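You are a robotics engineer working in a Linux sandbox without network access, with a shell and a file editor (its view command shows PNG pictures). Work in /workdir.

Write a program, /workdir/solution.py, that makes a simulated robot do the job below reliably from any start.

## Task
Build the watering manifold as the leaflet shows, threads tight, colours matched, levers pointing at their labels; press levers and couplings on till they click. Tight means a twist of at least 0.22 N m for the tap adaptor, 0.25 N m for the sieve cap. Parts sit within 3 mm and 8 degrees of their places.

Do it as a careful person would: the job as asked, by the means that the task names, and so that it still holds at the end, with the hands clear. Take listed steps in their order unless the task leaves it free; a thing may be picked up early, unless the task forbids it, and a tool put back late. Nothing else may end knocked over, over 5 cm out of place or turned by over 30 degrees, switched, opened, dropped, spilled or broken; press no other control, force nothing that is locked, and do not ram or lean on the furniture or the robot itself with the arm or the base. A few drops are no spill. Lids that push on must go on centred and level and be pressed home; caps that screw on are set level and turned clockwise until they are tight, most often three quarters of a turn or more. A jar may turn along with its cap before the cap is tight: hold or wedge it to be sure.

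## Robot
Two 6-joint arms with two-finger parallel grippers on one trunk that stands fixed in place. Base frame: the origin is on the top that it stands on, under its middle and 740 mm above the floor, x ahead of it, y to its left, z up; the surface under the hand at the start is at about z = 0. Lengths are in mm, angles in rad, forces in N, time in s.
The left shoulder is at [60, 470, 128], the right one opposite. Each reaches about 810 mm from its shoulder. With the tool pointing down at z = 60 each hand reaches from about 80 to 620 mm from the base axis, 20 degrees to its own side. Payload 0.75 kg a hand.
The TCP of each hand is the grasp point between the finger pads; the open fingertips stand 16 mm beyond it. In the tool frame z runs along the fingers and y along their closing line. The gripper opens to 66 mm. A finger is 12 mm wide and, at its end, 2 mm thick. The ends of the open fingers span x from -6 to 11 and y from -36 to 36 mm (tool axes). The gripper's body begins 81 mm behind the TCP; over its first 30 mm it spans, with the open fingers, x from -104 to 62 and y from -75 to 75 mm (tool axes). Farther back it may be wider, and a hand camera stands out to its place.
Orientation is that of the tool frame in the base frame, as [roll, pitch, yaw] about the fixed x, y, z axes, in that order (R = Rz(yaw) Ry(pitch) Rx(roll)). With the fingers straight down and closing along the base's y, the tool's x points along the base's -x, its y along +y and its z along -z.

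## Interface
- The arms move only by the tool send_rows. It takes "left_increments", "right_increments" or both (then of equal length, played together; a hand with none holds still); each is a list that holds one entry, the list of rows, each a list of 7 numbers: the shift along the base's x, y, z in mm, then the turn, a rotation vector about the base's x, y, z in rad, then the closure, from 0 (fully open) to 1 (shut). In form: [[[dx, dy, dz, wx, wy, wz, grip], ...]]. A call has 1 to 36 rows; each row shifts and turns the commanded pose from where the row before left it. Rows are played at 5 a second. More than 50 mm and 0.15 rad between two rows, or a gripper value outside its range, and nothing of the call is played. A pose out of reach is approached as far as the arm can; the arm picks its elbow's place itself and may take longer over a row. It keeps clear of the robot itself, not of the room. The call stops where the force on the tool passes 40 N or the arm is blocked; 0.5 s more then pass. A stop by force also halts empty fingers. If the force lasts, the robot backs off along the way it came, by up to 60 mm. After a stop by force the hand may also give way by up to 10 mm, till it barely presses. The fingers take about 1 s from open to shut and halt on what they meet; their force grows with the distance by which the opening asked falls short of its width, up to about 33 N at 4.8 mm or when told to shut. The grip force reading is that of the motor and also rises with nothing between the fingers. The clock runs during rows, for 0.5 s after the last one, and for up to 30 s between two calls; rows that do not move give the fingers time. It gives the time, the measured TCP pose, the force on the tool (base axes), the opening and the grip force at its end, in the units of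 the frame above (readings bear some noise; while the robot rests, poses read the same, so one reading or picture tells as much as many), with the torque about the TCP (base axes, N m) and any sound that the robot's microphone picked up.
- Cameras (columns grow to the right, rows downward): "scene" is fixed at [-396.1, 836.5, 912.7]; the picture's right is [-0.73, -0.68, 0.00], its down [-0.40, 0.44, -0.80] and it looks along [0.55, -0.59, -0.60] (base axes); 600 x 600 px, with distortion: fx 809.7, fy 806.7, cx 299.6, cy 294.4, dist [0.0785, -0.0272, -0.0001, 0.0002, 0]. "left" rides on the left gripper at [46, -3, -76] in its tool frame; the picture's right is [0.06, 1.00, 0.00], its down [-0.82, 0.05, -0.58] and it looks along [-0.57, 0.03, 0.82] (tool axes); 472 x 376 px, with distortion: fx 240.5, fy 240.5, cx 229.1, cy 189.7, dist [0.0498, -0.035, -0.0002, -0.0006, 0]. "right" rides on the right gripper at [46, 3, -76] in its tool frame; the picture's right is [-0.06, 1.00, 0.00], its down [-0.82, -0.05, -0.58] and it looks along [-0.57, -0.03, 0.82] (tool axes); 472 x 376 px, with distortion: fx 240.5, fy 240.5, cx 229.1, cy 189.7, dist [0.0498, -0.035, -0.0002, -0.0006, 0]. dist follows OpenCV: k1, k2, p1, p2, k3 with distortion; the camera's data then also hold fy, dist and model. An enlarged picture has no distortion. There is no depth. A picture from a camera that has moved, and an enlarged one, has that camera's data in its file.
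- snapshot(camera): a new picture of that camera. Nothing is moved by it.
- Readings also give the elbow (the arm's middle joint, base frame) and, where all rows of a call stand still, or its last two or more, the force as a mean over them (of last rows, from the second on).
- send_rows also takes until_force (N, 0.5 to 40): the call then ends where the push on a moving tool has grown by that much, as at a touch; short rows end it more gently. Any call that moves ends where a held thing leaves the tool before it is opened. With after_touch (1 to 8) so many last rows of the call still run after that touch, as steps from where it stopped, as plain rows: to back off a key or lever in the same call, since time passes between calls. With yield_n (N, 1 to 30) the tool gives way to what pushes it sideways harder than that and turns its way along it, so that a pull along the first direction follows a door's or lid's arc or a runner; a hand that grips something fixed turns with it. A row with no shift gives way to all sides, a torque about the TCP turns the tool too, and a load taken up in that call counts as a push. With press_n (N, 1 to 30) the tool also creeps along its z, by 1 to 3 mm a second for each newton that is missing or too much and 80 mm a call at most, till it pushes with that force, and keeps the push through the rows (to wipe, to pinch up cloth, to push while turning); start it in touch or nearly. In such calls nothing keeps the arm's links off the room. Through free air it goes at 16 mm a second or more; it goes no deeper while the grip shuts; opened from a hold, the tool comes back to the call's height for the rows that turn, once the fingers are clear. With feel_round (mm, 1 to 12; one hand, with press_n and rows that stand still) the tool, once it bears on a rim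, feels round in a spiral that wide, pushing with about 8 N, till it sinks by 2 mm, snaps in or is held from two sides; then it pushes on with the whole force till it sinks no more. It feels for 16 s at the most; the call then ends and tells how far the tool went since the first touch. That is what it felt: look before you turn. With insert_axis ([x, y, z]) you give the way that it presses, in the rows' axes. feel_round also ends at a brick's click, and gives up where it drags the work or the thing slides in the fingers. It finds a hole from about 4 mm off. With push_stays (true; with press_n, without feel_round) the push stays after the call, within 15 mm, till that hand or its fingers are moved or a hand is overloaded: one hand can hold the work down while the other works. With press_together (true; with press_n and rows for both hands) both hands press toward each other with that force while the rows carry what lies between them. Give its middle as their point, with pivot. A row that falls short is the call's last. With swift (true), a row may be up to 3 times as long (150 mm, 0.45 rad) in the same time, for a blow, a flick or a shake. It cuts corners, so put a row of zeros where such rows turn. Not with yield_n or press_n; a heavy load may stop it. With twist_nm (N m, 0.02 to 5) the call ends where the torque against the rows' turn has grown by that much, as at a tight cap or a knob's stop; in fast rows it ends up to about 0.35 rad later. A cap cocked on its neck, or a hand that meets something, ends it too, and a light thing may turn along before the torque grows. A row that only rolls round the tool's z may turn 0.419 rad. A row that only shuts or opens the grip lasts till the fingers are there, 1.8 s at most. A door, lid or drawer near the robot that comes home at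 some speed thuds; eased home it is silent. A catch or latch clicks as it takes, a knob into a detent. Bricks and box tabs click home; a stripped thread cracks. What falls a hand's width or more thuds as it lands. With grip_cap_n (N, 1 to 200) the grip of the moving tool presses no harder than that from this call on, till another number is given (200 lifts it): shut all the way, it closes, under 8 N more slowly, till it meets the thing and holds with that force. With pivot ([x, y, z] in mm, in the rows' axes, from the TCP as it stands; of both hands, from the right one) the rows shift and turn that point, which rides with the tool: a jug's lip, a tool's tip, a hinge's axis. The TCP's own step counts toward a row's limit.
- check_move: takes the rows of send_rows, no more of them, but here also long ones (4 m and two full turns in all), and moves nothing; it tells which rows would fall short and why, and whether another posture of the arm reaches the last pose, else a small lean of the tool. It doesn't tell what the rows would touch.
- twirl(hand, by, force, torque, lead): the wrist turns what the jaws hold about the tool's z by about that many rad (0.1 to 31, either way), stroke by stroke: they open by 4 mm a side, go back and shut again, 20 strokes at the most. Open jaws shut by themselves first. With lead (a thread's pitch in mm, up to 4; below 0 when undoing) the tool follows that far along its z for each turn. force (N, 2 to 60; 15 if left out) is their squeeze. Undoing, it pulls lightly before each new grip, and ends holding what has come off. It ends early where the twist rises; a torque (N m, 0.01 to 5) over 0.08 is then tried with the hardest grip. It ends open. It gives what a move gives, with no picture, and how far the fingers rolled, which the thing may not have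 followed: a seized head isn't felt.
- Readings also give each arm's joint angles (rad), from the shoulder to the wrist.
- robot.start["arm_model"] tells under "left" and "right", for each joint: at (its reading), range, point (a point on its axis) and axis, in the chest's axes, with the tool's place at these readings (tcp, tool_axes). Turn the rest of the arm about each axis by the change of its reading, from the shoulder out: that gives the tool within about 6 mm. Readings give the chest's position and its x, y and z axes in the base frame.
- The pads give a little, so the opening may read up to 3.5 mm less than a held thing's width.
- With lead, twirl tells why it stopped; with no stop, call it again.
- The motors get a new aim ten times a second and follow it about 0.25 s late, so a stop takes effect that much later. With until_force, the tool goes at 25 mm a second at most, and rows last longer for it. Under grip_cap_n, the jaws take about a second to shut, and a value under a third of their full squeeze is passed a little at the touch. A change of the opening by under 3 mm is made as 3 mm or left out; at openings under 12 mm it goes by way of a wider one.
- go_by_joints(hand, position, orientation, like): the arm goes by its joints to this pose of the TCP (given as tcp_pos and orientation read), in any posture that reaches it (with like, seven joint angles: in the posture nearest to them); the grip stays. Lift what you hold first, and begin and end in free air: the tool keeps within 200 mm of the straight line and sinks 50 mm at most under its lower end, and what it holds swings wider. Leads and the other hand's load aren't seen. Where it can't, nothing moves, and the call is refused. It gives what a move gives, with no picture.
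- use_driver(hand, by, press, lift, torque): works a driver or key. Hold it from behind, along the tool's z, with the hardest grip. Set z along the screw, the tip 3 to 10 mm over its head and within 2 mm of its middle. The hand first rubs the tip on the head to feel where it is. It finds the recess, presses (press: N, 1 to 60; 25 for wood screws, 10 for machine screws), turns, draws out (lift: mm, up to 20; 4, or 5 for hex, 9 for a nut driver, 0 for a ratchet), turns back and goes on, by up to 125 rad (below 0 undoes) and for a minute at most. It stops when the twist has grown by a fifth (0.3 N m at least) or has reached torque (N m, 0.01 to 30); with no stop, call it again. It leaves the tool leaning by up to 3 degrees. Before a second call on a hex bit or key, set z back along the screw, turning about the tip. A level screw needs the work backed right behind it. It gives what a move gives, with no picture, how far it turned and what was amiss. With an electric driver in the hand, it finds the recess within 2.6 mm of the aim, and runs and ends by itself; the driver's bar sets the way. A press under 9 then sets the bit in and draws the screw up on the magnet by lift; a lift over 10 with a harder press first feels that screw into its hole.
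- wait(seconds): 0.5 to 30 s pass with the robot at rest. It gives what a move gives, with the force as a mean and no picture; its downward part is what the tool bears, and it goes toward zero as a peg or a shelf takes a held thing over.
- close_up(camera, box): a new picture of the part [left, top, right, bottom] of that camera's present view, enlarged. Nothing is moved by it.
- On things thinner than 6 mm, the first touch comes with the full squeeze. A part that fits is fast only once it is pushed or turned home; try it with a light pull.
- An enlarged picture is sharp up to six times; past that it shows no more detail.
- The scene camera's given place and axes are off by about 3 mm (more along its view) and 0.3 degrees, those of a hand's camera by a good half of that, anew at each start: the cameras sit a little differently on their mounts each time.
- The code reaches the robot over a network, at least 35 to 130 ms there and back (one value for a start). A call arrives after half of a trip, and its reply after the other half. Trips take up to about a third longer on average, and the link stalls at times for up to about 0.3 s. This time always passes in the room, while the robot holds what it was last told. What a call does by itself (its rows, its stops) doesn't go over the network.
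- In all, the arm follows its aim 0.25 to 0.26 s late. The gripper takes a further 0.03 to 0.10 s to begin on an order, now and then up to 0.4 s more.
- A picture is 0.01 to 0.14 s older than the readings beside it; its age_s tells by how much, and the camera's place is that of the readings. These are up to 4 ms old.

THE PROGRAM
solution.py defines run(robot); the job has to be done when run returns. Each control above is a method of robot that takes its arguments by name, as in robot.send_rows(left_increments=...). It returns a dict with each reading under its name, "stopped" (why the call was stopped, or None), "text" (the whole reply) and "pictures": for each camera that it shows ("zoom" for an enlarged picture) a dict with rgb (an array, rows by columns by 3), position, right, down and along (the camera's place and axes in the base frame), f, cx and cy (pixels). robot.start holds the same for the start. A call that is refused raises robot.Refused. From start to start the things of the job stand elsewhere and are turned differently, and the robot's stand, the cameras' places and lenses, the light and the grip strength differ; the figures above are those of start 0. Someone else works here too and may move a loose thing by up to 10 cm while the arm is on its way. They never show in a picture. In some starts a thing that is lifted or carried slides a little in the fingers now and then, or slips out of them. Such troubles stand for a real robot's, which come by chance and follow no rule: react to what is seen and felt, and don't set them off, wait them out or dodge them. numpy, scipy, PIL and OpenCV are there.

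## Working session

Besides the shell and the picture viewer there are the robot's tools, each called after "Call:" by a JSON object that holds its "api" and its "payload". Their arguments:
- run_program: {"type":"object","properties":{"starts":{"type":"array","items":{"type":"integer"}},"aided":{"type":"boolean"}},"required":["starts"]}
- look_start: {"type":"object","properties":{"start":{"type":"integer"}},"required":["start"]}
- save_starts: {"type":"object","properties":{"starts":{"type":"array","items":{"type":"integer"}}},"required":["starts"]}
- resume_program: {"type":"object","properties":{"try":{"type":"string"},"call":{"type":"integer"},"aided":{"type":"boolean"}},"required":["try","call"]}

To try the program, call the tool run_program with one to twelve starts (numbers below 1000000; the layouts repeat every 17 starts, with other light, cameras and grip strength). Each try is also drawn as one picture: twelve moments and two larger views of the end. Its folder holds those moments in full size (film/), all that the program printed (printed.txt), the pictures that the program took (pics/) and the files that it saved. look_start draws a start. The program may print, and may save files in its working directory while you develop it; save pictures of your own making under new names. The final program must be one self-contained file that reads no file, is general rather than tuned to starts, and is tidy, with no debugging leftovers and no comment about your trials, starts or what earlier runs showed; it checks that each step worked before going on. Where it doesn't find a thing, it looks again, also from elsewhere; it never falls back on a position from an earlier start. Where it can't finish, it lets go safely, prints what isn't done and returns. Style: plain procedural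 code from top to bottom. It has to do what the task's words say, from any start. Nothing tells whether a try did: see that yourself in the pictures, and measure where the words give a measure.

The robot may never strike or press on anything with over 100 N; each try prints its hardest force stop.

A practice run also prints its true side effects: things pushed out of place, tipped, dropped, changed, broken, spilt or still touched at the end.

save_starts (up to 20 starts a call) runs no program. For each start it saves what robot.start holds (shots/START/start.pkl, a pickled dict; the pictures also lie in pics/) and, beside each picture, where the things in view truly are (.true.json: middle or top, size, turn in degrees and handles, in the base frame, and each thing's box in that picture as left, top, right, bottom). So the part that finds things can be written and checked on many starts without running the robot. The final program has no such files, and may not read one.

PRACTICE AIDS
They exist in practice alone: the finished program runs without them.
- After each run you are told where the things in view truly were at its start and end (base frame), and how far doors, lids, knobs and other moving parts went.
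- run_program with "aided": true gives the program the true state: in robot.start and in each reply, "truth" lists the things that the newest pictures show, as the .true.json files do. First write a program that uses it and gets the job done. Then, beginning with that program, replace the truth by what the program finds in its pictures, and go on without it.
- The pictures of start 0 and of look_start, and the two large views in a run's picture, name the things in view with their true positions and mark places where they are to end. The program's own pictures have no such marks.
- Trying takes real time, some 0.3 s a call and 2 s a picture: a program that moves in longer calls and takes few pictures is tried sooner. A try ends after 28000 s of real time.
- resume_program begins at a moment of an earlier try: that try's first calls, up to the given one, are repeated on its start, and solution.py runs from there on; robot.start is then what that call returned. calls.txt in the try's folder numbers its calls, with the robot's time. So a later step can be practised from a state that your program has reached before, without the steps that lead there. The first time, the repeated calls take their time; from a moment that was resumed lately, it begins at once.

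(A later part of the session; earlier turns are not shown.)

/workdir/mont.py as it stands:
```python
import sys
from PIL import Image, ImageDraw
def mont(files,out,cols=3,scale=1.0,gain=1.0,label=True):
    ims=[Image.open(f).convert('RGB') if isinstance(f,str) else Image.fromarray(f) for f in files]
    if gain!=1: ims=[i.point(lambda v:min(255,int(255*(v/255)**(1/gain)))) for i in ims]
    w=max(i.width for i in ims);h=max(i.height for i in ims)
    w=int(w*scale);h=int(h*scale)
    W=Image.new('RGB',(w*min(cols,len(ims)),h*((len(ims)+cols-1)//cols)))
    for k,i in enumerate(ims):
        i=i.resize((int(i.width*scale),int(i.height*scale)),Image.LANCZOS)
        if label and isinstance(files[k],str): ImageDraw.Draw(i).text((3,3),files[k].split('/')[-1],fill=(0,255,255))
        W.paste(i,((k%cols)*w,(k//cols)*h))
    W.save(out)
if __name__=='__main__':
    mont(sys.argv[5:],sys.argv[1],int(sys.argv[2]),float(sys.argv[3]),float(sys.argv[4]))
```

Call:
{"api": "run_program", "payload": {"starts": [17,19,20,21,24,25,27,29,30,31,32,33]}}

```text
start 17: the program ran to its end; ended at 2303 s after 1626 calls; force stops 0; side effects: none; picture: runs/021_start17/film.png
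truly, at the start (base frame, mm): check valve middle [208.0, -115.0, 12.0], turned -118.0 degrees; check valve middle [193.0, 93.0, 12.0], turned -173.0 degrees; check valve middle [432.0, 262.0, 12.0], turned 110.0 degrees; check valve middle [432.0, 36.0, 12.0], turned -167.0 degrees; mesh sieve middle [377.0, 409.0, 23.0], turned 146.0 degrees; tap adaptor middle [210.0, -54.0, 22.0], turned 45.0 degrees; red hose coupling middle [428.0, -88.0, 15.0], turned 149.0 degrees; red tap lever middle [479.0, -344.0, 8.0], turned 122.0 degrees; tap adaptor middle [430.0, 190.0, 22.0], turned 44.0 degrees; yellow hose coupling middle [279.0, -493.0, 15.0], turned -122.0 degrees; yellow tap lever middle [393.0, -309.0, 8.0], turned -52.0 degrees; tap adaptor middle [597.0, 255.0, 22.0], turned 50.0 degrees; blue hose coupling middle [456.0, -257.0, 15.0], turned -100.0 degrees; orange hose coupling middle [447.0, -163.0, 15.0], turned 153.0 degrees; orange tap lever middle [176.0, -332.0, 8.0], turned -90.0 degrees; sieve cap middle [204.0, 295.0, 14.0], turned -112.0 degrees
truly, at the end (base frame, mm): check valve middle [358.0, -126.0, 66.0], turned 126.0 degrees; mesh sieve middle [357.0, 85.0, 74.0], turned -168.0 degrees; tap adaptor middle [358.0, -60.0, 79.0], turned 37.0 degrees; red hose coupling middle [358.0, 5.0, 106.0], turned -58.0 degrees; red tap lever middle [280.0, 5.0, 44.0], turned -92.0 degrees; tap adaptor middle [358.0, -125.0, 79.0], turned 61.0 degrees; yellow hose coupling middle [358.0, -60.0, 106.0], turned -82.0 degrees; yellow tap lever middle [280.0, -60.0, 44.0], turned -91.0 degrees; tap adaptor middle [358.0, -190.0, 79.0], turned -114.0 degrees; blue hose coupling middle [358.0, -125.0, 106.0], turned 23.0 degrees; blue tap lever middle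 [280.0, -124.0, 44.0], turned -93.0 degrees; tap adaptor middle [358.0, 5.0, 79.0], turned 129.0 degrees; orange hose coupling middle [358.0, -190.0, 106.0], turned -59.0 degrees; orange tap lever middle [280.0, -190.0, 44.0], turned -90.0 degrees; sieve cap middle [358.0, 85.0, 88.0], turned -118.0 degrees; clay plant pot middle [398.0, 570.0, 70.0], turned -90.0 degrees
The manifold is built.

start 19: the program ran to its end; ended at 2345 s after 1667 calls; force stops 0; side effects: none; picture: runs/021_start19/film.png
truly, at the start (base frame, mm): check valve middle [140.0, -173.0, 12.0], turned 70.0 degrees; check valve middle [79.0, -163.0, 12.0], turned 90.0 degrees; check valve middle [330.0, 304.0, 12.0], turned -9.0 degrees; check valve middle [308.0, 159.0, 12.0], turned -52.0 degrees; mesh sieve middle [464.0, 167.0, 23.0], turned -96.0 degrees; tap adaptor middle [391.0, -145.0, 22.0], turned -36.0 degrees; red hose coupling middle [295.0, -461.0, 15.0], turned 54.0 degrees; red tap lever middle [214.0, -464.0, 8.0], turned 102.0 degrees; tap adaptor middle [539.0, 176.0, 22.0], turned 153.0 degrees; yellow hose coupling middle [374.0, -642.0, 15.0], turned 93.0 degrees; yellow tap lever middle [24.0, -327.0, 8.0], turned -121.0 degrees; tap adaptor middle [130.0, 258.0, 22.0], turned -78.0 degrees; blue hose coupling middle [260.0, -558.0, 15.0], turned 114.0 degrees; blue tap lever middle [252.0, -642.0, 8.0], turned -168.0 degrees; tap adaptor middle [268.0, 100.0, 22.0], turned 55.0 degrees; orange hose coupling middle [384.0, -264.0, 15.0], turned 180.0 degrees
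truly, at the end (base frame, mm): mesh sieve middle [308.0, -65.0, 74.0], turned -146.0 degrees; tap adaptor middle [308.0, -145.0, 79.0], turned 147.0 degrees; red hose coupling middle [308.0, -145.0, 106.0], turned -68.0 degrees; red tap lever middle [230.0, -145.0, 44.0], turned -92.0 degrees; tap adaptor middle [308.0, -340.0, 79.0], turned 36.0 degrees; yellow hose coupling middle [308.0, -210.0, 106.0], turned -63.0 degrees; yellow tap lever middle [230.0, -210.0, 44.0], turned -91.0 degrees; tap adaptor middle [308.0, -275.0, 79.0], turned -132.0 degrees; blue hose coupling middle [308.0, -275.0, 106.0], turned -67.0 degrees; blue tap lever middle [230.0, -275.0, 44.0], turned -90.0 degrees; tap adaptor middle [308.0, -210.0, 79.0], turned -3.0 degrees; orange hose coupling middle [308.0, -340.0, 106.0], turned -34.0 degrees; orange tap lever middle [230.0, -340.0, 44.0], turned -89.0 degrees; sieve cap middle [308.0, -65.0, 88.0], turned -5.0 degrees; clay plant pot middle [348.0, 420.0, 70.0], turned -90.0 degrees; leaflet middle [538.0, -157.0, 133.0], turned -90.0 degrees
The manifold is built.

start 20: the program ran to its end; ended at 2205 s after 1618 calls; force stops 0; side effects: none; picture: runs/021_start20/film.png
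truly, at the start (base frame, mm): check valve middle [414.0, -70.0, 12.0], turned 90.0 degrees; check valve middle [105.0, 40.0, 12.0], turned -47.0 degrees; check valve middle [321.0, 274.0, 12.0], turned -145.0 degrees; check valve middle [139.0, -31.0, 12.0], turned 24.0 degrees; mesh sieve middle [220.0, 305.0, 23.0], turned 113.0 degrees; tap adaptor middle [111.0, -103.0, 22.0], turned -79.0 degrees; red hose coupling middle [127.0, -294.0, 15.0], turned -104.0 degrees; red tap lever middle [280.0, -384.0, 8.0], turned 17.0 degrees; tap adaptor middle [68.0, 312.0, 22.0], turned -177.0 degrees; yellow hose coupling middle [389.0, -238.0, 15.0], turned -65.0 degrees; yellow tap lever middle [254.0, -314.0, 8.0], turned -165.0 degrees; tap adaptor middle [500.0, 283.0, 22.0], turned 31.0 degrees; blue hose coupling middle [398.0, -160.0, 15.0], turned 167.0 degrees; tap adaptor middle [36.0, 105.0, 22.0], turned 158.0 degrees; orange hose coupling middle [369.0, -346.0, 15.0], turned 30.0 degrees; orange tap lever middle [284.0, -448.0, 8.0], turned 107.0 degrees
truly, at the end (base frame, mm): check valve middle [308.0, -45.0, 66.0], turned -100.0 degrees; mesh sieve middle [308.0, 35.0, 74.0], turned 111.0 degrees; tap adaptor middle [308.0, -45.0, 79.0], turned -130.0 degrees; red hose coupling middle [308.0, -45.0, 106.0], turned -79.0 degrees; red tap lever middle [230.0, -45.0, 44.0], turned -91.0 degrees; tap adaptor middle [308.0, -175.0, 79.0], turned -137.0 degrees; yellow hose coupling middle [308.0, -110.0, 106.0], turned -177.0 degrees; yellow tap lever middle [230.0, -110.0, 44.0], turned -90.0 degrees; tap adaptor middle [308.0, -240.0, 79.0], turned -24.0 degrees; blue hose coupling middle [308.0, -175.0, 106.0], turned -143.0 degrees; blue tap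 lever middle [230.0, -175.0, 44.0], turned -90.0 degrees; tap adaptor middle [308.0, -110.0, 79.0], turned 129.0 degrees; orange hose coupling middle [308.0, -240.0, 106.0], turned -86.0 degrees; orange tap lever middle [230.0, -240.0, 44.0], turned -89.0 degrees; sieve cap middle [308.0, 35.0, 88.0], turned -89.0 degrees; clay plant pot middle [348.0, 520.0, 70.0], turned -90.0 degrees
The manifold is built.

start 21: the program ran to its end; ended at 2640 s after 2001 calls; force stops 0; side effects: none; picture: runs/021_start21/film.png
truly, at the start (base frame, mm): check valve middle [261.0, 228.0, 12.0], turned -57.0 degrees; check valve middle [141.0, 261.0, 12.0], turned -3.0 degrees; check valve middle [262.0, 325.0, 12.0], turned 95.0 degrees; check valve middle [443.0, 398.0, 12.0], turned 73.0 degrees; mesh sieve middle [377.0, 147.0, 23.0], turned -155.0 degrees; tap adaptor middle [178.0, 369.0, 22.0], turned -166.0 degrees; red hose coupling middle [385.0, -397.0, 15.0], turned -173.0 degrees; red tap lever middle [284.0, -451.0, 8.0], turned 54.0 degrees; tap adaptor middle [339.0, 278.0, 22.0], turned -43.0 degrees; yellow hose coupling middle [85.0, -251.0, 15.0], turned 8.0 degrees; tap adaptor middle [130.0, 195.0, 22.0], turned 139.0 degrees; blue hose coupling middle [322.0, -330.0, 15.0], turned -67.0 degrees; blue tap lever middle [315.0, -552.0, 8.0], turned 116.0 degrees; tap adaptor middle [478.0, 160.0, 22.0], turned 140.0 degrees; orange hose coupling middle [160.0, -115.0, 15.0], turned -82.0 degrees; orange tap lever middle [465.0, -408.0, 8.0], turned -115.0 degrees
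truly, at the end (base frame, mm): check valve middle [308.0, -110.0, 66.0], turned -57.0 degrees; check valve middle [308.0, -175.0, 66.0], turned 92.0 degrees; mesh sieve middle [308.0, 35.0, 74.0], turned -179.0 degrees; tap adaptor middle [308.0, -45.0, 79.0], turned -124.0 degrees; red hose coupling middle [308.0, -45.0, 106.0], turned -87.0 degrees; red tap lever middle [230.0, -45.0, 44.0], turned -91.0 degrees; tap adaptor middle [308.0, -240.0, 79.0], turned -59.0 degrees; yellow hose coupling middle [308.0, -110.0, 106.0], turned -170.0 degrees; yellow tap lever middle [230.0, -110.0, 44.0], turned -91.0 degrees; tap adaptor middle [308.0, -110.0, 79.0], turned 83.0 degrees; blue hose coupling middle [308.0, -175.0, 106.0], turned -16.0 degrees; blue tap lever middle [230.0, -175.0, 44.0], turned -91.0 degrees; tap adaptor middle [308.0, -175.0, 79.0], turned 85.0 degrees; orange hose coupling middle [308.0, -240.0, 106.0], turned -145.0 degrees; orange tap lever middle [230.0, -240.0, 44.0], turned -90.0 degrees; sieve cap middle [308.0, 35.0, 88.0], turned 70.0 degrees
The manifold is built.

start 24: the program ran to its end; ended at 1059 s after 738 calls; force stops 0; side effects: none; picture: runs/021_start24/film.png
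truly, at the start (base frame, mm): check valve middle [101.0, 299.0, 12.0], turned 38.0 degrees; check valve middle [-4.0, 323.0, 12.0], turned -83.0 degrees; check valve middle [145.0, 362.0, 12.0], turned -108.0 degrees; check valve middle [298.0, 545.0, 12.0], turned -72.0 degrees; mesh sieve middle [329.0, 601.0, 23.0], turned -97.0 degrees; tap adaptor middle [100.0, 215.0, 22.0], turned -29.0 degrees; red hose coupling middle [466.0, -205.0, 15.0], turned 5.0 degrees; red tap lever middle [143.0, -271.0, 8.0], turned -24.0 degrees; tap adaptor middle [188.0, 580.0, 22.0], turned -55.0 degrees; yellow hose coupling middle [140.0, -346.0, 15.0], turned -153.0 degrees; yellow tap lever middle [137.0, -82.0, 8.0], turned -146.0 degrees; tap adaptor middle [204.0, 388.0, 22.0], turned 96.0 degrees; blue hose coupling middle [118.0, 61.0, 15.0], turned 97.0 degrees; blue tap lever middle [237.0, -245.0, 8.0], turned 135.0 degrees; tap adaptor middle [380.0, -13.0, 22.0], turned 112.0 degrees; orange hose coupling middle [106.0, -156.0, 15.0], turned -24.0 degrees
truly, at the end (base frame, mm): check valve middle [308.0, 155.0, 66.0], turned -74.0 degrees; mesh sieve middle [307.0, 235.0, 74.0], turned -24.0 degrees; tap adaptor middle [308.0, 25.0, 79.0], turned -59.0 degrees; red hose coupling middle [466.0, -205.0, 15.0], turned 5.0 degrees; red tap lever middle [143.0, -271.0, 8.0], turned -24.0 degrees; tap adaptor middle [188.0, 580.0, 22.0], turned -55.0 degrees; yellow hose coupling middle [140.0, -346.0, 15.0], turned -153.0 degrees; yellow tap lever middle [137.0, -82.0, 8.0], turned -146.0 degrees; tap adaptor middle [308.0, -40.0, 79.0], turned 142.0 degrees; blue hose coupling middle [118.0, 61.0, 15.0], turned 97.0 degrees; blue tap lever middle [237.0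, -245.0, 8.0], turned 135.0 degrees; tap adaptor middle [380.0, -13.0, 22.0], turned 112.0 degrees; orange hose coupling middle [106.0, -156.0, 15.0], turned -24.0 degrees; orange tap lever middle [218.0, -313.0, 8.0], turned -39.0 degrees; sieve cap middle [308.0, 235.0, 88.0], turned 56.0 degrees; leaflet middle [540.0, 55.0, 133.0], turned -84.0 degrees
Not done: adaptor of the yellow outlet, adaptor of the red o

start 25: the program ran to its end; ended at 2156 s after 1582 calls; force stops 0; side effects: none; picture: runs/021_start25/film.png
truly, at the start (base frame, mm): check valve middle [220.0, 372.0, 12.0], turned 52.0 degrees; check valve middle [272.0, 282.0, 12.0], turned -59.0 degrees; check valve middle [216.0, 422.0, 12.0], turned 31.0 degrees; mesh sieve middle [381.0, 334.0, 23.0], turned -37.0 degrees; tap adaptor middle [404.0, 447.0, 22.0], turned 149.0 degrees; red tap lever middle [99.0, -235.0, 8.0], turned 13.0 degrees; tap adaptor middle [444.0, 40.0, 22.0], turned -163.0 degrees; yellow hose coupling middle [342.0, -187.0, 15.0], turned -151.0 degrees; yellow tap lever middle [98.0, -128.0, 8.0], turned 160.0 degrees; tap adaptor middle [447.0, 274.0, 22.0], turned 152.0 degrees; blue hose coupling middle [125.0, 46.0, 15.0], turned -60.0 degrees; blue tap lever middle [288.0, -332.0, 8.0], turned 93.0 degrees; tap adaptor middle [510.0, 453.0, 22.0], turned -67.0 degrees; orange hose coupling middle [386.0, -292.0, 15.0], turned 139.0 degrees; orange tap lever middle [225.0, -290.0, 8.0], turned -79.0 degrees; sieve cap middle [502.0, 372.0, 14.0], turned 107.0 degrees
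truly, at the end (base frame, mm): check valve middle [358.0, 40.0, 66.0], turned 42.0 degrees; check valve middle [358.0, 105.0, 66.0], turned -62.0 degrees; check valve middle [358.0, -25.0, 66.0], turned 73.0 degrees; mesh sieve middle [358.0, 184.0, 74.0], turned -36.0 degrees; tap adaptor middle [358.0, 40.0, 79.0], turned -171.0 degrees; red hose coupling middle [358.0, 105.0, 106.0], turned 26.0 degrees; red tap lever middle [280.0, 105.0, 44.0], turned -90.0 degrees; tap adaptor middle [358.0, -25.0, 79.0], turned -13.0 degrees; yellow hose coupling middle [358.0, 40.0, 106.0], turned -23.0 degrees; yellow tap lever middle [280.0, 39.0, 44.0], turned -88.0 degrees; tap adaptor middle [358.0, -90.0, 79.0], turned 58.0 degrees; blue tap lever middle [280.0, -25.0, 44.0], turned -91.0 degrees; tap adaptor middle [358.0, 105.0, 79.0], turned -123.0 degrees; orange hose coupling middle [358.0, -90.0, 106.0], turned 137.0 degrees; sieve cap middle [358.0, 185.0, 88.0], turned 35.0 degrees; clay plant pot middle [398.0, 670.0, 70.0], turned -90.0 degrees
The manifold is built.

start 27: the program did not end by itself; ended at 171 s after 117 calls; force stops 0; side effects: none; picture: runs/021_start27/film.png
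truly, at the start (base frame, mm): check valve middle [203.0, 24.0, 12.0], turned -157.0 degrees; check valve middle [85.0, 161.0, 12.0], turned 166.0 degrees; check valve middle [418.0, 192.0, 12.0], turned 148.0 degrees; check valve middle [46.0, 234.0, 12.0], turned 88.0 degrees; mesh sieve middle [343.0, 339.0, 23.0], turned -74.0 degrees; tap adaptor middle [440.0, 87.0, 22.0], turned -29.0 degrees; red hose coupling middle [392.0, -246.0, 15.0], turned 154.0 degrees; red tap lever middle [317.0, -292.0, 8.0], turned 164.0 degrees; tap adaptor middle [269.0, 263.0, 22.0], turned -39.0 degrees; yellow hose coupling middle [124.0, -299.0, 15.0], turned 17.0 degrees; yellow tap lever middle [172.0, -125.0, 8.0], turned 126.0 degrees; tap adaptor middle [193.0, 334.0, 22.0], turned 109.0 degrees; blue tap lever middle [235.0, -436.0, 8.0], turned 19.0 degrees; tap adaptor middle [523.0, 270.0, 22.0], turned -42.0 degrees; orange hose coupling middle [88.0, -162.0, 15.0], turned -112.0 degrees; orange tap lever middle [255.0, -349.0, 8.0], turned -65.0 degrees
truly, at the end (base frame, mm): check valve middle [203.0, 24.0, 12.0], turned -157.0 degrees; check valve middle [85.0, 161.0, 12.0], turned 166.0 degrees; check valve middle [418.0, 192.0, 12.0], turned 148.0 degrees; check valve middle [46.0, 234.0, 12.0], turned 88.0 degrees; mesh sieve middle [343.0, 339.0, 23.0], turned -74.0 degrees; tap adaptor middle [440.0, 87.0, 22.0], turned -29.0 degrees; red hose coupling middle [392.0, -246.0, 15.0], turned 154.0 degrees; red tap lever middle [317.0, -292.0, 8.0], turned 164.0 degrees; tap adaptor middle [269.0, 263.0, 22.0], turned -39.0 degrees; yellow hose coupling middle [124.0, -299.0, 15.0], turned 17.0 degrees; yellow tap lever middle [172.0, -125.0, 8.0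], turned 126.0 degrees; tap adaptor middle [193.0, 334.0, 22.0], turned 109.0 degrees; blue hose coupling middle [493.0, -359.0, 15.0], turned -82.0 degrees; blue tap lever middle [235.0, -436.0, 8.0], turned 19.0 degrees; tap adaptor middle [523.0, 270.0, 22.0], turned -42.0 degrees; orange hose coupling middle [88.0, -162.0, 15.0], turned -112.0 degrees

start 29: the program did not end by itself; ended at 151 s after 102 calls; force stops 0; side effects: none; picture: runs/021_start29/film.png
truly, at the start (base frame, mm): check valve middle [178.0, -22.0, 12.0], turned 34.0 degrees; check valve middle [457.0, 207.0, 12.0], turned 177.0 degrees; check valve middle [84.0, 285.0, 12.0], turned -34.0 degrees; check valve middle [233.0, 274.0, 12.0], turned 107.0 degrees; mesh sieve middle [166.0, 254.0, 23.0], turned -67.0 degrees; tap adaptor middle [560.0, 469.0, 22.0], turned 75.0 degrees; red hose coupling middle [376.0, -323.0, 15.0], turned 135.0 degrees; red tap lever middle [75.0, -118.0, 8.0], turned -1.0 degrees; tap adaptor middle [174.0, 140.0, 22.0], turned -123.0 degrees; yellow hose coupling middle [439.0, -160.0, 15.0], turned 160.0 degrees; yellow tap lever middle [305.0, -193.0, 8.0], turned -24.0 degrees; tap adaptor middle [225.0, 463.0, 22.0], turned 132.0 degrees; blue hose coupling middle [427.0, -86.0, 15.0], turned 119.0 degrees; blue tap lever middle [272.0, -344.0, 8.0], turned -156.0 degrees; tap adaptor middle [446.0, 443.0, 22.0], turned 18.0 degrees; orange hose coupling middle [123.0, 57.0, 15.0], turned -147.0 degrees
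truly, at the end (base frame, mm): check valve middle [178.0, -22.0, 12.0], turned 34.0 degrees; check valve middle [457.0, 207.0, 12.0], turned 177.0 degrees; check valve middle [84.0, 285.0, 12.0], turned -34.0 degrees; check valve middle [233.0, 274.0, 12.0], turned 107.0 degrees; mesh sieve middle [166.0, 254.0, 23.0], turned -67.0 degrees; tap adaptor middle [560.0, 469.0, 22.0], turned 75.0 degrees; red hose coupling middle [376.0, -323.0, 15.0], turned 135.0 degrees; red tap lever middle [75.0, -118.0, 8.0], turned -1.0 degrees; tap adaptor middle [174.0, 140.0, 22.0], turned -123.0 degrees; yellow hose coupling middle [439.0, -160.0, 15.0], turned 160.0 degrees; yellow tap lever middle [305.0, -193.0, 8.0], turned -24.0 degrees; tap adaptor middle [225.0, 463.0, 22.0], turned 132.0 degrees; blue hose coupling middle [427.0, -86.0, 15.0], turned 119.0 degrees; blue tap lever middle [272.0, -344.0, 8.0], turned -156.0 degrees; tap adaptor middle [446.0, 443.0, 22.0], turned 18.0 degrees; orange hose coupling middle [123.0, 57.0, 15.0], turned -147.0 degrees

start 30: the program ran to its end; ended at 2205 s after 1593 calls; force stops 0; side effects: none; picture: runs/021_start30/film.png
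truly, at the start (base frame, mm): check valve middle [191.0, 50.0, 12.0], turned -131.0 degrees; check valve middle [225.0, 383.0, 12.0], turned -143.0 degrees; check valve middle [423.0, 221.0, 12.0], turned 101.0 degrees; mesh sieve middle [61.0, 279.0, 23.0], turned -138.0 degrees; tap adaptor middle [430.0, 107.0, 22.0], turned -81.0 degrees; red hose coupling middle [196.0, -178.0, 15.0], turned 166.0 degrees; red tap lever middle [413.0, -248.0, 8.0], turned 110.0 degrees; tap adaptor middle [422.0, 319.0, 22.0], turned 173.0 degrees; yellow hose coupling middle [389.0, -325.0, 15.0], turned -142.0 degrees; yellow tap lever middle [335.0, -206.0, 8.0], turned 86.0 degrees; tap adaptor middle [289.0, 476.0, 22.0], turned -86.0 degrees; blue hose coupling middle [445.0, 36.0, 15.0], turned 175.0 degrees; blue tap lever middle [168.0, -360.0, 8.0], turned -5.0 degrees; tap adaptor middle [340.0, 315.0, 22.0], turned -177.0 degrees; orange hose coupling middle [406.0, -181.0, 15.0], turned -169.0 degrees; orange tap lever middle [222.0, -286.0, 8.0], turned 41.0 degrees
truly, at the end (base frame, mm): check valve middle [358.0, 104.0, 66.0], turned 99.0 degrees; tap adaptor middle [358.0, -25.0, 79.0], turned -84.0 degrees; red hose coupling middle [358.0, 105.0, 106.0], turned 50.0 degrees; red tap lever middle [280.0, 105.0, 44.0], turned -89.0 degrees; tap adaptor middle [358.0, 105.0, 79.0], turned 118.0 degrees; yellow hose coupling middle [358.0, 40.0, 106.0], turned 12.0 degrees; yellow tap lever middle [280.0, 40.0, 44.0], turned -90.0 degrees; tap adaptor middle [358.0, 40.0, 79.0], turned -142.0 degrees; blue hose coupling middle [358.0, -25.0, 106.0], turned 34.0 degrees; blue tap lever middle [280.0, -25.0, 44.0], turned -91.0 degrees; tap adaptor middle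 [358.0, -90.0, 79.0], turned 78.0 degrees; orange hose coupling middle [358.0, -90.0, 106.0], turned 160.0 degrees; orange tap lever middle [280.0, -90.0, 44.0], turned -91.0 degrees; sieve cap middle [358.0, 185.0, 88.0], turned -154.0 degrees; seed tray middle [488.0, -560.0, 25.0], turned -3.0 degrees
The manifold is built.

start 31: the program ran to its end; ended at 1929 s after 1571 calls; force stops 0; side effects: none; picture: runs/021_start31/film.png
truly, at the start (base frame, mm): check valve middle [438.0, 166.0, 12.0], turned 118.0 degrees; check valve middle [166.0, 318.0, 12.0], turned -26.0 degrees; check valve middle [463.0, 404.0, 12.0], turned 96.0 degrees; check valve middle [479.0, 352.0, 12.0], turned 177.0 degrees; mesh sieve middle [450.0, 289.0, 23.0], turned 11.0 degrees; tap adaptor middle [429.0, 517.0, 22.0], turned 8.0 degrees; red hose coupling middle [200.0, -94.0, 15.0], turned -147.0 degrees; red tap lever middle [298.0, -204.0, 8.0], turned 86.0 degrees; tap adaptor middle [387.0, 451.0, 22.0], turned -69.0 degrees; yellow hose coupling middle [305.0, -132.0, 15.0], turned -129.0 degrees; yellow tap lever middle [436.0, -73.0, 8.0], turned -111.0 degrees; tap adaptor middle [278.0, 551.0, 22.0], turned -59.0 degrees; blue hose coupling middle [460.0, 14.0, 15.0], turned 62.0 degrees; blue tap lever middle [142.0, -311.0, 8.0], turned -115.0 degrees; tap adaptor middle [338.0, 637.0, 22.0], turned 178.0 degrees; orange hose coupling middle [187.0, -191.0, 15.0], turned -84.0 degrees
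truly, at the end (base frame, mm): check valve middle [358.0, 75.0, 66.0], turned 66.0 degrees; check valve middle [358.0, 140.0, 66.0], turned -166.0 degrees; mesh sieve middle [358.0, 285.0, 74.0], turned 12.0 degrees; tap adaptor middle [358.0, 205.0, 79.0], turned -49.0 degrees; red hose coupling middle [200.0, -94.0, 15.0], turned -147.0 degrees; red tap lever middle [280.0, 205.0, 44.0], turned -90.0 degrees; tap adaptor middle [358.0, 140.0, 79.0], turned -123.0 degrees; yellow hose coupling middle [358.0, 140.0, 106.0], turned 83.0 degrees; yellow tap lever middle [280.0, 140.0, 44.0], turned -90.0 degrees; tap adaptor middle [358.0, 10.0, 79.0], turned -89.0 degrees; blue hose coupling middle [358.0, 75.0, 106.0], turned 165.0 degrees; blue tap lever middle [280.0, 75.0, 44.0], turned -89.0 degrees; tap adaptor middle [358.0, 75.0, 79.0], turned -82.0 degrees; orange hose coupling middle [358.0, 10.0, 106.0], turned 3.0 degrees; orange tap lever middle [280.0, 10.0, 44.0], turned -90.0 degrees; sieve cap middle [358.0, 285.0, 88.0], turned 18.0 degrees
Not done: coupling of the red outlet

start 32: the program ran to its end; ended at 2151 s after 1834 calls; force stops 0; side effects: none; picture: runs/021_start32/film.png
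truly, at the start (base frame, mm): check valve middle [198.0, 500.0, 12.0], turned 26.0 degrees; check valve middle [425.0, 142.0, 12.0], turned 102.0 degrees; check valve middle [42.0, 77.0, 12.0], turned -174.0 degrees; check valve middle [169.0, 163.0, 12.0], turned 8.0 degrees; mesh sieve middle [376.0, 308.0, 23.0], turned -61.0 degrees; tap adaptor middle [186.0, 406.0, 22.0], turned 58.0 degrees; red hose coupling middle [377.0, -77.0, 15.0], turned 15.0 degrees; red tap lever middle [363.0, -147.0, 8.0], turned 152.0 degrees; tap adaptor middle [165.0, 332.0, 22.0], turned -177.0 degrees; yellow hose coupling middle [468.0, -347.0, 15.0], turned -124.0 degrees; yellow tap lever middle [243.0, -181.0, 8.0], turned 16.0 degrees; tap adaptor middle [267.0, 534.0, 22.0], turned 9.0 degrees; blue hose coupling middle [133.0, -59.0, 15.0], turned -130.0 degrees; blue tap lever middle [121.0, -264.0, 8.0], turned -117.0 degrees; tap adaptor middle [295.0, 296.0, 22.0], turned -6.0 degrees; orange hose coupling middle [118.0, -196.0, 15.0], turned 92.0 degrees
truly, at the end (base frame, mm): check valve middle [308.0, -25.0, 66.0], turned 40.0 degrees; mesh sieve middle [308.0, 186.0, 74.0], turned -61.0 degrees; tap adaptor middle [308.0, 105.0, 79.0], turned 94.0 degrees; red hose coupling middle [308.0, 105.0, 106.0], turned 135.0 degrees; red tap lever middle [230.0, 105.0, 44.0], turned -91.0 degrees; tap adaptor middle [308.0, -25.0, 79.0], turned 18.0 degrees; yellow hose coupling middle [308.0, 40.0, 106.0], turned -12.0 degrees; yellow tap lever middle [230.0, 40.0, 44.0], turned -90.0 degrees; tap adaptor middle [308.0, 40.0, 79.0], turned 69.0 degrees; blue hose coupling middle [308.0, -25.0, 106.0], turned -79.0 degrees; blue tap lever middle [230.0, -25.0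, 44.0], turned -90.0 degrees; tap adaptor middle [308.0, -90.0, 79.0], turned -42.0 degrees; orange hose coupling middle [308.0, -90.0, 106.0], turned -126.0 degrees; orange tap lever middle [230.0, -90.0, 44.0], turned -90.0 degrees; sieve cap middle [308.0, 185.0, 88.0], turned 147.0 degrees; clay plant pot middle [348.0, 670.0, 70.0], turned -90.0 degrees
The manifold is built.

start 33: the program ran to its end; ended at 1944 s after 1582 calls; force stops 0; side effects: none; picture: runs/021_start33/film.png
truly, at the start (base frame, mm): check valve middle [422.0, 400.0, 12.0], turned -108.0 degrees; check valve middle [258.0, 386.0, 12.0], turned -21.0 degrees; check valve middle [328.0, 244.0, 12.0], turned -14.0 degrees; check valve middle [84.0, 333.0, 12.0], turned -164.0 degrees; mesh sieve middle [249.0, 328.0, 23.0], turned -60.0 degrees; tap adaptor middle [394.0, 268.0, 22.0], turned -23.0 degrees; red hose coupling middle [449.0, -258.0, 15.0], turned 165.0 degrees; red tap lever middle [329.0, -277.0, 8.0], turned 114.0 degrees; tap adaptor middle [416.0, 68.0, 22.0], turned -1.0 degrees; yellow hose coupling middle [124.0, -169.0, 15.0], turned -169.0 degrees; yellow tap lever middle [259.0, -232.0, 8.0], turned -93.0 degrees; tap adaptor middle [199.0, 486.0, 22.0], turned 39.0 degrees; blue hose coupling middle [432.0, -177.0, 15.0], turned -95.0 degrees; blue tap lever middle [308.0, -338.0, 8.0], turned 108.0 degrees; tap adaptor middle [481.0, 464.0, 22.0], turned 23.0 degrees; orange hose coupling middle [155.0, -235.0, 15.0], turned 74.0 degrees
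truly, at the end (base frame, mm): check valve middle [308.0, 55.0, 66.0], turned -29.0 degrees; check valve middle [308.0, -75.0, 66.0], turned 47.0 degrees; mesh sieve middle [308.0, 135.0, 74.0], turned -59.0 degrees; tap adaptor middle [308.0, -10.0, 79.0], turned -45.0 degrees; red hose coupling middle [308.0, 55.0, 106.0], turned -131.0 degrees; red tap lever middle [230.0, 55.0, 44.0], turned -88.0 degrees; tap adaptor middle [308.0, -75.0, 79.0], turned -48.0 degrees; yellow hose coupling middle [308.0, -10.0, 106.0], turned -48.0 degrees; yellow tap lever middle [230.0, -10.0, 44.0], turned -90.0 degrees; tap adaptor middle [308.0, -140.0, 79.0], turned -34.0 degrees; blue hose coupling middle [308.0, -75.0, 106.0], turned 24.0 degrees; blue tap lever middle [230.0, -75.0, 44.0], turned -92.0 degrees; tap adaptor middle [308.0, 55.0, 79.0], turned -33.0 degrees; orange hose coupling middle [308.0, -140.0, 106.0], turned 45.0 degrees; orange tap lever middle [230.0, -140.0, 44.0], turned -92.0 degrees; sieve cap middle [308.0, 135.0, 88.0], turned -40.0 degrees
The manifold is built.
```

```bash
cd /workdir; for s in 27 29; do echo == $s; ls -la runs/021_start$s | head -20; cat runs/021_start$s/printed.txt | tail; tail -3 runs/021_start$s/calls.txt | cut -c1-300; cat runs/021_start$s/say.txt | tail -5; done
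```

```text
== 27
total 1284
drwxr-xr-x  4 agent agent    4096 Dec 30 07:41 .
drwxr-xr-x 67 agent agent    4096 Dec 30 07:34 ..
-rw-r--r--  1 agent agent    2315 Jan  1  1970 calls.txt
drwxr-xr-x  2 agent agent    4096 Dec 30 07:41 film
-rw-r--r--  1 agent agent 1205629 Jan  1  1970 film.png
drwxr-xr-x  2 agent agent    4096 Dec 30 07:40 pics
-rw-r--r--  1 agent agent       0 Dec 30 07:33 printed.txt
-rw-r--r--  1 agent agent   83619 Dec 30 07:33 solution.py
115 169.9 s send_rows
116 170.5 s close_up
117 171.2 s close_up
== 29
total 1280
drwxr-xr-x  4 agent agent    4096 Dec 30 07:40 .
drwxr-xr-x 67 agent agent    4096 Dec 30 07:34 ..
-rw-r--r--  1 agent agent    2004 Jan  1  1970 calls.txt
drwxr-xr-x  2 agent agent    4096 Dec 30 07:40 film
-rw-r--r--  1 agent agent 1201990 Jan  1  1970 film.png
drwxr-xr-x  2 agent agent    4096 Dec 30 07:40 pics
-rw-r--r--  1 agent agent       0 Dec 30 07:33 printed.txt
-rw-r--r--  1 agent agent   83619 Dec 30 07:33 solution.py
100 150.2 s close_up
101 150.5 s close_up
102 151.1 s close_upcat: runs/021_start27/say.txt: No such file or directory
cat: runs/021_start29/say.txt: No such file or directory
```

```bash
cd /workdir && for s in 17 19 20 21 24 25 30 31 32 33; do echo == $s; grep -E "PRINT|!!|CRASH|prepare|cpu" runs/021_start$s/say.txt | cut -c1-200; done
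```

```text
== 17
[140 273s] prepare [] 18 ['board', 'leaflet', 'left', 'post', 'pot', 'right', 'tray'] cpu 65
[1461 2064s] PRINT coupling of the blue outlet: the coupling is no longer where it was
[1469 2080s] PRINT coupling of the blue outlet: the coupling is no longer where it was
[1626 2303s] PRINT The manifold is built.
[1626 2303s] end; cpu 95
== 19
[161 258s] prepare [] 19 ['board', 'leaflet', 'left', 'post', 'pot', 'right', 'tray'] cpu 72
[1021 1459s] PRINT adaptor of the orange outlet: the adaptor is no longer where it was
[1026 1467s] PRINT adaptor of the orange outlet: the adaptor is no longer where it was
[1667 2345s] PRINT The manifold is built.
[1667 2345s] end; cpu 102
== 20
[131 196s] prepare [] 18 ['board', 'leaflet', 'left', 'post', 'pot', 'right', 'tray'] cpu 70
[1259 1740s]    !! stopped in row 1 (left hand): the held thing left the tool; the commanded pose is now the measured one
[1259 1740s] PRINT coupling of the red outlet: the left arm stopped: stopped in row 1 (left hand): the held thing left the tool; the commanded pose is now the measured one
[1281 1781s]    !! stopped in row 1 (left hand): the held thing left the tool; the commanded pose is now the measured one
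[1281 1781s] PRINT coupling of the red outlet: the left arm stopped: stopped in row 1 (left hand): the held thing left the tool; the commanded pose is now the measured one
[1618 2205s] PRINT The manifold is built.
[1618 2205s] end; cpu 101
== 21
[179 287s] prepare [] 18 ['board', 'leaflet', 'left', 'post', 'pot', 'right', 'tray'] cpu 80
[184 297s] PRINT sieve: the sieve is no longer where it was
[1525 2023s] PRINT lever of the blue outlet: the lever doesn't go onto its seat
[2001 2640s] PRINT The manifold is built.
[2001 2640s] end; cpu 118
== 24
[124 246s] prepare [] 18 ['board', 'leaflet', 'left', 'post', 'pot', 'right', 'tray'] cpu 64
[413 626s]    !! left hand out of reach, approached as far as the arm can: row 2 (row 2: the arm would meet the robot's body; short by 10.0 mm and 0.0 rad)
[413 626s] PRINT adaptor of the blue outlet: the left arm stopped: out of reach
[696 1005s] PRINT adaptor of the yellow outlet: no clear way for the left arm
[699 1010s] PRINT adaptor of the yellow outlet: no clear way for the left arm
[702 1014s] PRINT adaptor of the yellow outlet: no clear way for the left arm
[705 1018s] PRINT adaptor of the yellow outlet: no clear way for the left arm
[708 1021s] PRINT adaptor of the yellow outlet: no clear way for the left arm
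[711 1025s] PRINT adaptor of the yellow outlet: no clear way for the left arm
[714 1029s] PRINT adaptor of the yellow outlet: no clear way for the left arm
[717 1033s] PRINT adaptor of the yellow outlet: no clear way for the left arm
[717 1033s] PRINT taking the hands away: no clear way for the left arm
[720 1037s] PRINT taking the hands away: no clear way for the left arm
[723 1040s] PRINT taking the hands away: no clear way for the left arm
[726 1044s] PRINT taking the hands away: no clear way for the left arm
[729 1048s] PRINT taking the hands away: no clear way for the left arm
[732 1051s] PRINT taking the hands away: no clear way for the left arm
[735 1055s] PRINT taking the hands away: no clear way for the left arm
[738 1059s] PRINT taking the hands away: no clear way for the left arm
[738 1059s] PRINT Not done: adaptor of the yellow outlet, adaptor of the red outlet, lever of the blue outlet, lever of the orange outlet, lever of the yellow outlet, lever of the red outlet, coupling
[738 1059s] end; cpu 79
== 25
[129 242s] prepare [] 18 ['board', 'leaflet', 'left', 'post', 'pot', 'right', 'tray'] cpu 69
[1582 2156s] PRINT The manifold is built.
[1582 2156s] end; cpu 94
== 30
[121 204s] prepare [] 18 ['board', 'leaflet', 'left', 'post', 'pot', 'right', 'tray'] cpu 64
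[1267 1748s] PRINT coupling of the blue outlet: the coupling is no longer where it was
[1593 2205s] PRINT The manifold is built.
[1593 2205s] end; cpu 93
== 31
[110 161s] prepare [] 18 ['board', 'leaflet', 'left', 'post', 'pot', 'right', 'tray'] cpu 62
[362 470s] PRINT valve of the yellow outlet: the valve is not seen as it should be in the hand
[398 506s] PRINT valve of the yellow outlet: the valve is not seen as it should be in the hand
[1209 1481s] PRINT lever of the red outlet: the hand doesn't get down to the lever
[1381 1694s] PRINT coupling of the blue outlet: the coupling is no longer where it was
[1391 1706s] PRINT coupling of the blue outlet: the coupling is no longer where it was
[1395 1711s]    !! left hand out of reach, approached as far as the arm can: row 2 (row 2: joint 5 at its end (1 is at the shoulder); short by 8.0 mm and 0.0 rad)
[1395 1711s] PRINT coupling of the blue outlet: the left arm stopped: out of reach
[1399 1714s]    !! left hand out of reach, approached as far as the arm can: row 1 (row 1: joint 5 at its end (1 is at the shoulder); short by 12.0 mm and 0.0 rad)
[1399 1714s] PRINT coupling of the blue outlet: the left arm stopped: out of reach
[1409 1726s] PRINT coupling of the blue outlet: the coupling is no longer where it was
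[1570 1921s] PRINT coupling of the red outlet: no clear way for the left arm
[1570 1921s] PRINT coupling of the red outlet: no clear way for the left arm
[1570 1921s] PRINT coupling of the red outlet: no clear way for the left arm
[1570 1921s] PRINT coupling of the red outlet: no clear way for the left arm
[1570 1921s] PRINT coupling of the red outlet: no clear way for the left arm
[1570 1921s] PRINT coupling of the red outlet: no clear way for the left arm
[1570 1921s] PRINT coupling of the red outlet: no clear way for the left arm
[1570 1921s] PRINT coupling of the red outlet: no clear way for the left arm
[1571 1929s] PRINT Not done: coupling of the red outlet
[1571 1929s] end; cpu 96
== 32
[151 203s] prepare [] 18 ['board', 'leaflet', 'left', 'post', 'pot', 'right', 'tray'] cpu 70
[416 494s] PRINT valve of the orange outlet: the valve is not seen on its seat
[1439 1673s] PRINT coupling of the blue outlet: the coupling is no longer where it was
[1573 1843s]    !! stopped in row 6 (right hand): the held thing left the tool; the commanded pose is now the measured one
[1573 1843s] PRINT coupling of the yellow outlet: the right arm stopped: stopped in row 6 (right hand): the held thing left the tool; the commanded pose is now the measured one
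[1834 2151s] PRINT The manifold is built.
[1834 2151s] end; cpu 109
== 33
[103 165s] prepare [] 18 ['board', 'leaflet', 'left', 'post', 'pot', 'right', 'tray'] cpu 61
[146 223s] PRINT cap: the cap is no longer where it was
[1582 1944s] PRINT The manifold is built.
[1582 1944s] end; cpu 88
```

```bash
cd /workdir && cat lib.py; cat p2.py; cat t3.py
```

```text
import glob,os,pickle
for _f in sorted(glob.glob('/workdir/src/*.py')): exec(compile(open(_f).read(),_f,'exec'))
np.set_printoptions(precision=3,suppress=True,linewidth=170)
from mont import mont
if os.path.exists('v/m1.png'): os.remove('v/m1.png')
def load(d): return pickle.load(open(d+'/log.pkl','rb'))
def show(view,items,sc=1):
    im=np.clip(view['rgb'],0,255).astype(np.uint8).copy()
    if sc!=1: im=cv2.resize(im,None,fx=sc,fy=sc,interpolation=cv2.INTER_CUBIC)
    for P,col in items:
        if len(P)==0: continue
        for u in (project(view,P)+.5)*sc-.5:
            if abs(u).max()<4000: cv2.circle(im,(int(u[0]*8),int(u[1]*8)),7,col,-1,cv2.LINE_AA,3)
    return im
def devload(d): return pickle.load(open(d+'/dev.pkl','rb'))
def fat(bodies): return [(BOARD+[solid(*x) for x in k[1]] if k[0]=='board+' else (BOARD if k=='board' else SHAPES[k]) if not isinstance(k,list) else [solid(*x) for x in k],p) for k,p in bodies]
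def getview(d,log,n):
    p=dict(log[n][2]['pictures']['zoom']);t=log[n][3];p['rgb']=cv2.imread(picfile(d,log,n))[:,:,::-1].copy()
    v=make_view(p,t['level']);v.update(camera=t['camera'],hand=fat(t['hand']),eye=t['eye'],name=t['name'],n=n,bodies=fat(t['bodies']));return v
def drawfit(v,solids,place,others,im=None,text=''):
    P,N,C,O=outline(v,solids,place,others)
    ok=np.zeros(len(P),bool)
    if len(P): off,ok=find_edges(v,project(v,P),N,C,2.);ok&=abs(off)<1.5
    im=show(v if im is None else {**v,'rgb':im},[(P[ok],(0,255,0)),(P[~ok],(255,0,255))])
    if text: cv2.putText(im,text,(3,14),0,.5,(0,255,255),1)
    return im
def drawcover(v,im,bodies,col=(0,255,255)):
    cs,_=cv2.findContours(cover(v,bodies).astype(np.uint8),cv2.RETR_LIST,cv2.CHAIN_APPROX_NONE);cv2.drawContours(im,cs,-1,col,1);return im
import json,re
def truths(s):
    out=[]
    for f in glob.glob(f'/workdir/shots/{s%17}/pics/*.true.json'):
        for t in json.load(open(f))['things']:
            if not any(length(np.array(t['centre'])-o['centre'])<5 for o in out): out.append(t)
    return out
def cmp_parts(d):
    s=int(d.split('start')[1]);D=devload(d);T=truths(s)
    for key,pl,f in D['job']['parts']:
        m=middle_of(SHAPES[key],pl);t=min(T,key=lambda t:length(m-t['centre']))
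        print(key,m.round(1),t['name'],(m-t['centre']).round(1), 'yaw',round(np.degrees(heading(pl[:3,2] if key[0]=='coupling' else pl[:3,0]))),t['yaw'])
def sheet(d,pick,out='v/m1.png',cols=6,scale=.53):
    log=load(d);D=devload(d);ims=[]
    for k,n,spot,(key,pl,sc),t in [x for x in D['notes'] if x[0]=='identify']:
        if not pick(n,spot,key,sc): continue
        v=getview(d,log,n);tx=f'{n} {key and key[0]} {sc:.2f} {spot[:2].round()} {t:.1f}s'
        im=drawfit(v,SHAPES[key],pl,v['hand']+v['bodies'],text=tx) if key else drawfit(v,[],np.eye(4),[],text=tx)
        ims.append(drawcover(v,im,v['hand']))
    mont(ims,out,cols,scale,1.2)

def picfile(d,log,n):
    if os.path.exists(f'{d}/p{n:04d}.jpg'): return f'{d}/p{n:04d}.jpg'
    F=sorted(glob.glob(d+'/pics/*_zoom.png'),key=lambda f:int(os.path.basename(f).split('_')[0]));K=[i for i,e in enumerate(log) if e[0]=='close_up']
    return F[len(F)-len(K)+K.index(n)]
def refine(make,g,names,cases,passes=3,prior=3.):
    """cases: dicts view, place, others, spread, about"""
    g=dict(g)
    for it in range(passes):
        S=make(g);D=[make({**g,n:g[n]+.05}) for n in names];A=np.eye(len(names))/prior**2;b=np.zeros(len(names));sh=[]
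        for c in cases:
            v=c['view'];c['place'],s,_=fit(v,S,c['place'],c['others'],c['spread'],c.get('about'));sh.append(s);c['share']=s
            P,N,C,O=outline(v,S,c['place'],c['others'])
            if len(P)<12 or s<.3: continue
            u=project(v,P);off,ok=find_edges(v,u,N,C,4. if it<passes-1 else 3.)
            def sup(S,pl):
                r=np.zeros(len(P))
                for o in np.unique(O):
                    q=apply(pl,S[o]['points']);r[O==o]=(N[O==o]@project(v,q).T).max(1)
                return r
            r0=sup(S,c['place']);ok&=abs(r0-(u*N).sum(1))<.5
            J=np.array([(sup(d,c['place'])-r0)/.05 for d in D]).T
            ab=c.get('about',c['place'])
            K=np.array([(sup(S,ab@pose(e[:3],turn(e[3:]))@inverse(ab)@c['place'])-r0)/1e-3 for e in np.eye(6)*1e-3]).T
            w=ok/(1+(off/1.5)**2)
            H=K.T@(K*w[:,None])+np.diag(np.maximum(c['spread'],1e-5)**-2.);JK=J.T@(K*w[:,None])
            A+=J.T@(J*w[:,None])-JK@np.linalg.solve(H,JK.T);b+=J.T@(w*off)-JK@np.linalg.solve(H,K.T@(w*off))
        d=np.linalg.solve(A,b)
        for n,e in zip(names,d): g[n]=round(float(g[n]+np.clip(e,-1.5,1.5)),2)
        print('share',np.mean(sh).round(3),'step',abs(d).max().round(2))
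    return g
def fits(d,ns,out='v/m1.png',cols=4,scale=.8,gain=1.3):
    log=load(d);D=devload(d);ims=[]
    for n in ns:
        v=getview(d,log,n);F=[f for f in D['fits'] if f['n']==n];im=v['rgb'].astype(np.uint8)
        last={}
        for f in F: last[str(f['key'])[:30]]=f
        for f in last.values(): im=drawfit(v,fat([(f['key'],0)])[0][0],f['place'],fat(f['others']),im)
        cv2.putText(im,f"{n} "+' '.join('%.2f'%f['share'] for f in last.values()),(3,14),0,.5,(0,255,255),1)
        im=drawcover(v,im,v['hand'])
        ims.append(cv2.resize(im,(376,376)) if im.shape[0]==600 else im)
    mont(ims,out,cols,scale,gain)
from lib import *
import lib,sys,time
lib.search_everywhere=lambda *a:None
def fake(s,jitter=0):
    st=pickle.load(open(f'shots/{s}/start.pkl','rb'));robot=SimpleNamespace(start=st,go_by_joints=lambda **k:st)
    arms={h:make_arm(robot,h) for h in HANDS}
    fixtures = {"post": (POST, pose()), **{hand: (ARM_FOOT, pose(arm.shoulder * [1, 1, 0])) for hand, arm in arms.items()}}
    job=SimpleNamespace(robot=robot,arms=arms,fixtures=fixtures,parts=[],needed=dict(COUNTS),lost=None,setbacks=0,dice=np.random.default_rng(1))
    v=make_view(st['pictures']['scene']);v['hand']=[]
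    pl,sc=locate([v],BOARD_MARKS,np.arange(290,380,3),np.arange(-160,100,3),[0.]);fixtures['board']=(BOARD,pl)
    find_bystanders(job,[v])
    rng=np.random.default_rng(jitter)
    if jitter:
        for a in arms.values(): a.errors[:6]=rng.normal(0,1,6)*[.012,.005,.005,.04,.03,.05]
    for t in truths(s):
        w=t['name'].split();kind=w[-1];key=(kind,w[0] if kind in PRESSED else 'plain')
        if key not in COUNTS: continue
        ax=turn(Z*np.radians(t['yaw']+(rng.uniform(0,360) if jitter else 0)))
        if kind=='coupling': ax=ax@turn(Y*np.pi/2)
        if kind=='lever': ax=ax@turn(Z*np.pi/2)
        note_part(job,key,resting(SHAPES[key],ax,np.array(t['centre'])),1.)
    if jitter>9:
        for p in job.parts:
            for k in range(50):
                m=middle_of(p.solids,p.place);q=m+np.append(rng.uniform(-70,70,2),0)
                if gap(np.array([(*q[:2],6,25),(*q[:2],30,25)]),bodies_of(job,p))>12 and 137<min(length((q-a.shoulder)[:2]) for a in arms.values())<575 and q[0]>0:
                    p.place=shifted(p.place,q-m);break
    return job
def plan(job,verbose):
    n=0
    for seat in list_seats(job):
        t=time.time();o=[seat.name]
        try:
            if not any(p.key==seat.key for p in job.parts): o+=['(absent)'];part=SimpleNamespace(solids=SHAPES[seat.key])
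            else:
                part=choose(job,seat);o+=[part.place[:2,3].round(),{h[0]:v for h,v in seat.leans.items()}]
                for k in range(6):
                    w=direct_way(job,part,part.place,seat);n+=1
                    if w: o+=['direct',w[0].hand];break
                    arm,g,pl=plan_move(job,part,seat);part.place=pl;o+=[arm.hand,pl[:2,3].round(),tips_left(pl)]
                if verbose or k>2 or time.time()-t>8: print('  ',*o,'%.1fs'%(time.time()-t))
        except Trouble as e: print('   FAIL',*o,e,'%.1fs'%(time.time()-t))
        forget(job,part);job.needed[seat.key]-=1
        solids, board = job.fixtures["board"]
        job.fixtures["board"] = (solids + [solid(body["colour"], body["points"] + (*seat.spot, seat.home)) for body in part.solids], board)
    return n
if __name__=='__main__':
  for d in sys.argv[2:]:
    job=fake(int(d),int(sys.argv[1]));t=time.time();print(d,job.fixtures['board'][1][:3,3],missing(job),flush=True)
    print('   picks',plan(job,len(sys.argv)==3),'%.0fs'%(time.time()-t),flush=True)
from lib import *
import sys
# true tool path of calls a..b relative to the last one
def arms_of(d):
    return {h:SimpleNamespace(**a) for h,a in devload(d)['job']['arms'].items()}
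def trace(d,a,b):
    log=load(d);A=arms_of(d)
    for n in range(a,b):
        name,kw,r,_=log[n]
        if name!='send_rows': continue
        h=[k for k in kw if 'incre' in k][0].split('_')[0];R=np.array(kw[h+'_increments'][0]);read(A[h],r)
        print(n,len(R),R[:,:3].sum(0).round(1),tool_pose(A[h])[:3,3].round(1),(A[h].joints[:5]*1000).round(),r[h+'_ft_force'],r[h+'_grip_width'],r.get('heard',''))
if __name__=='__main__': trace(sys.argv[1],int(sys.argv[2]),int(sys.argv[3]))
```

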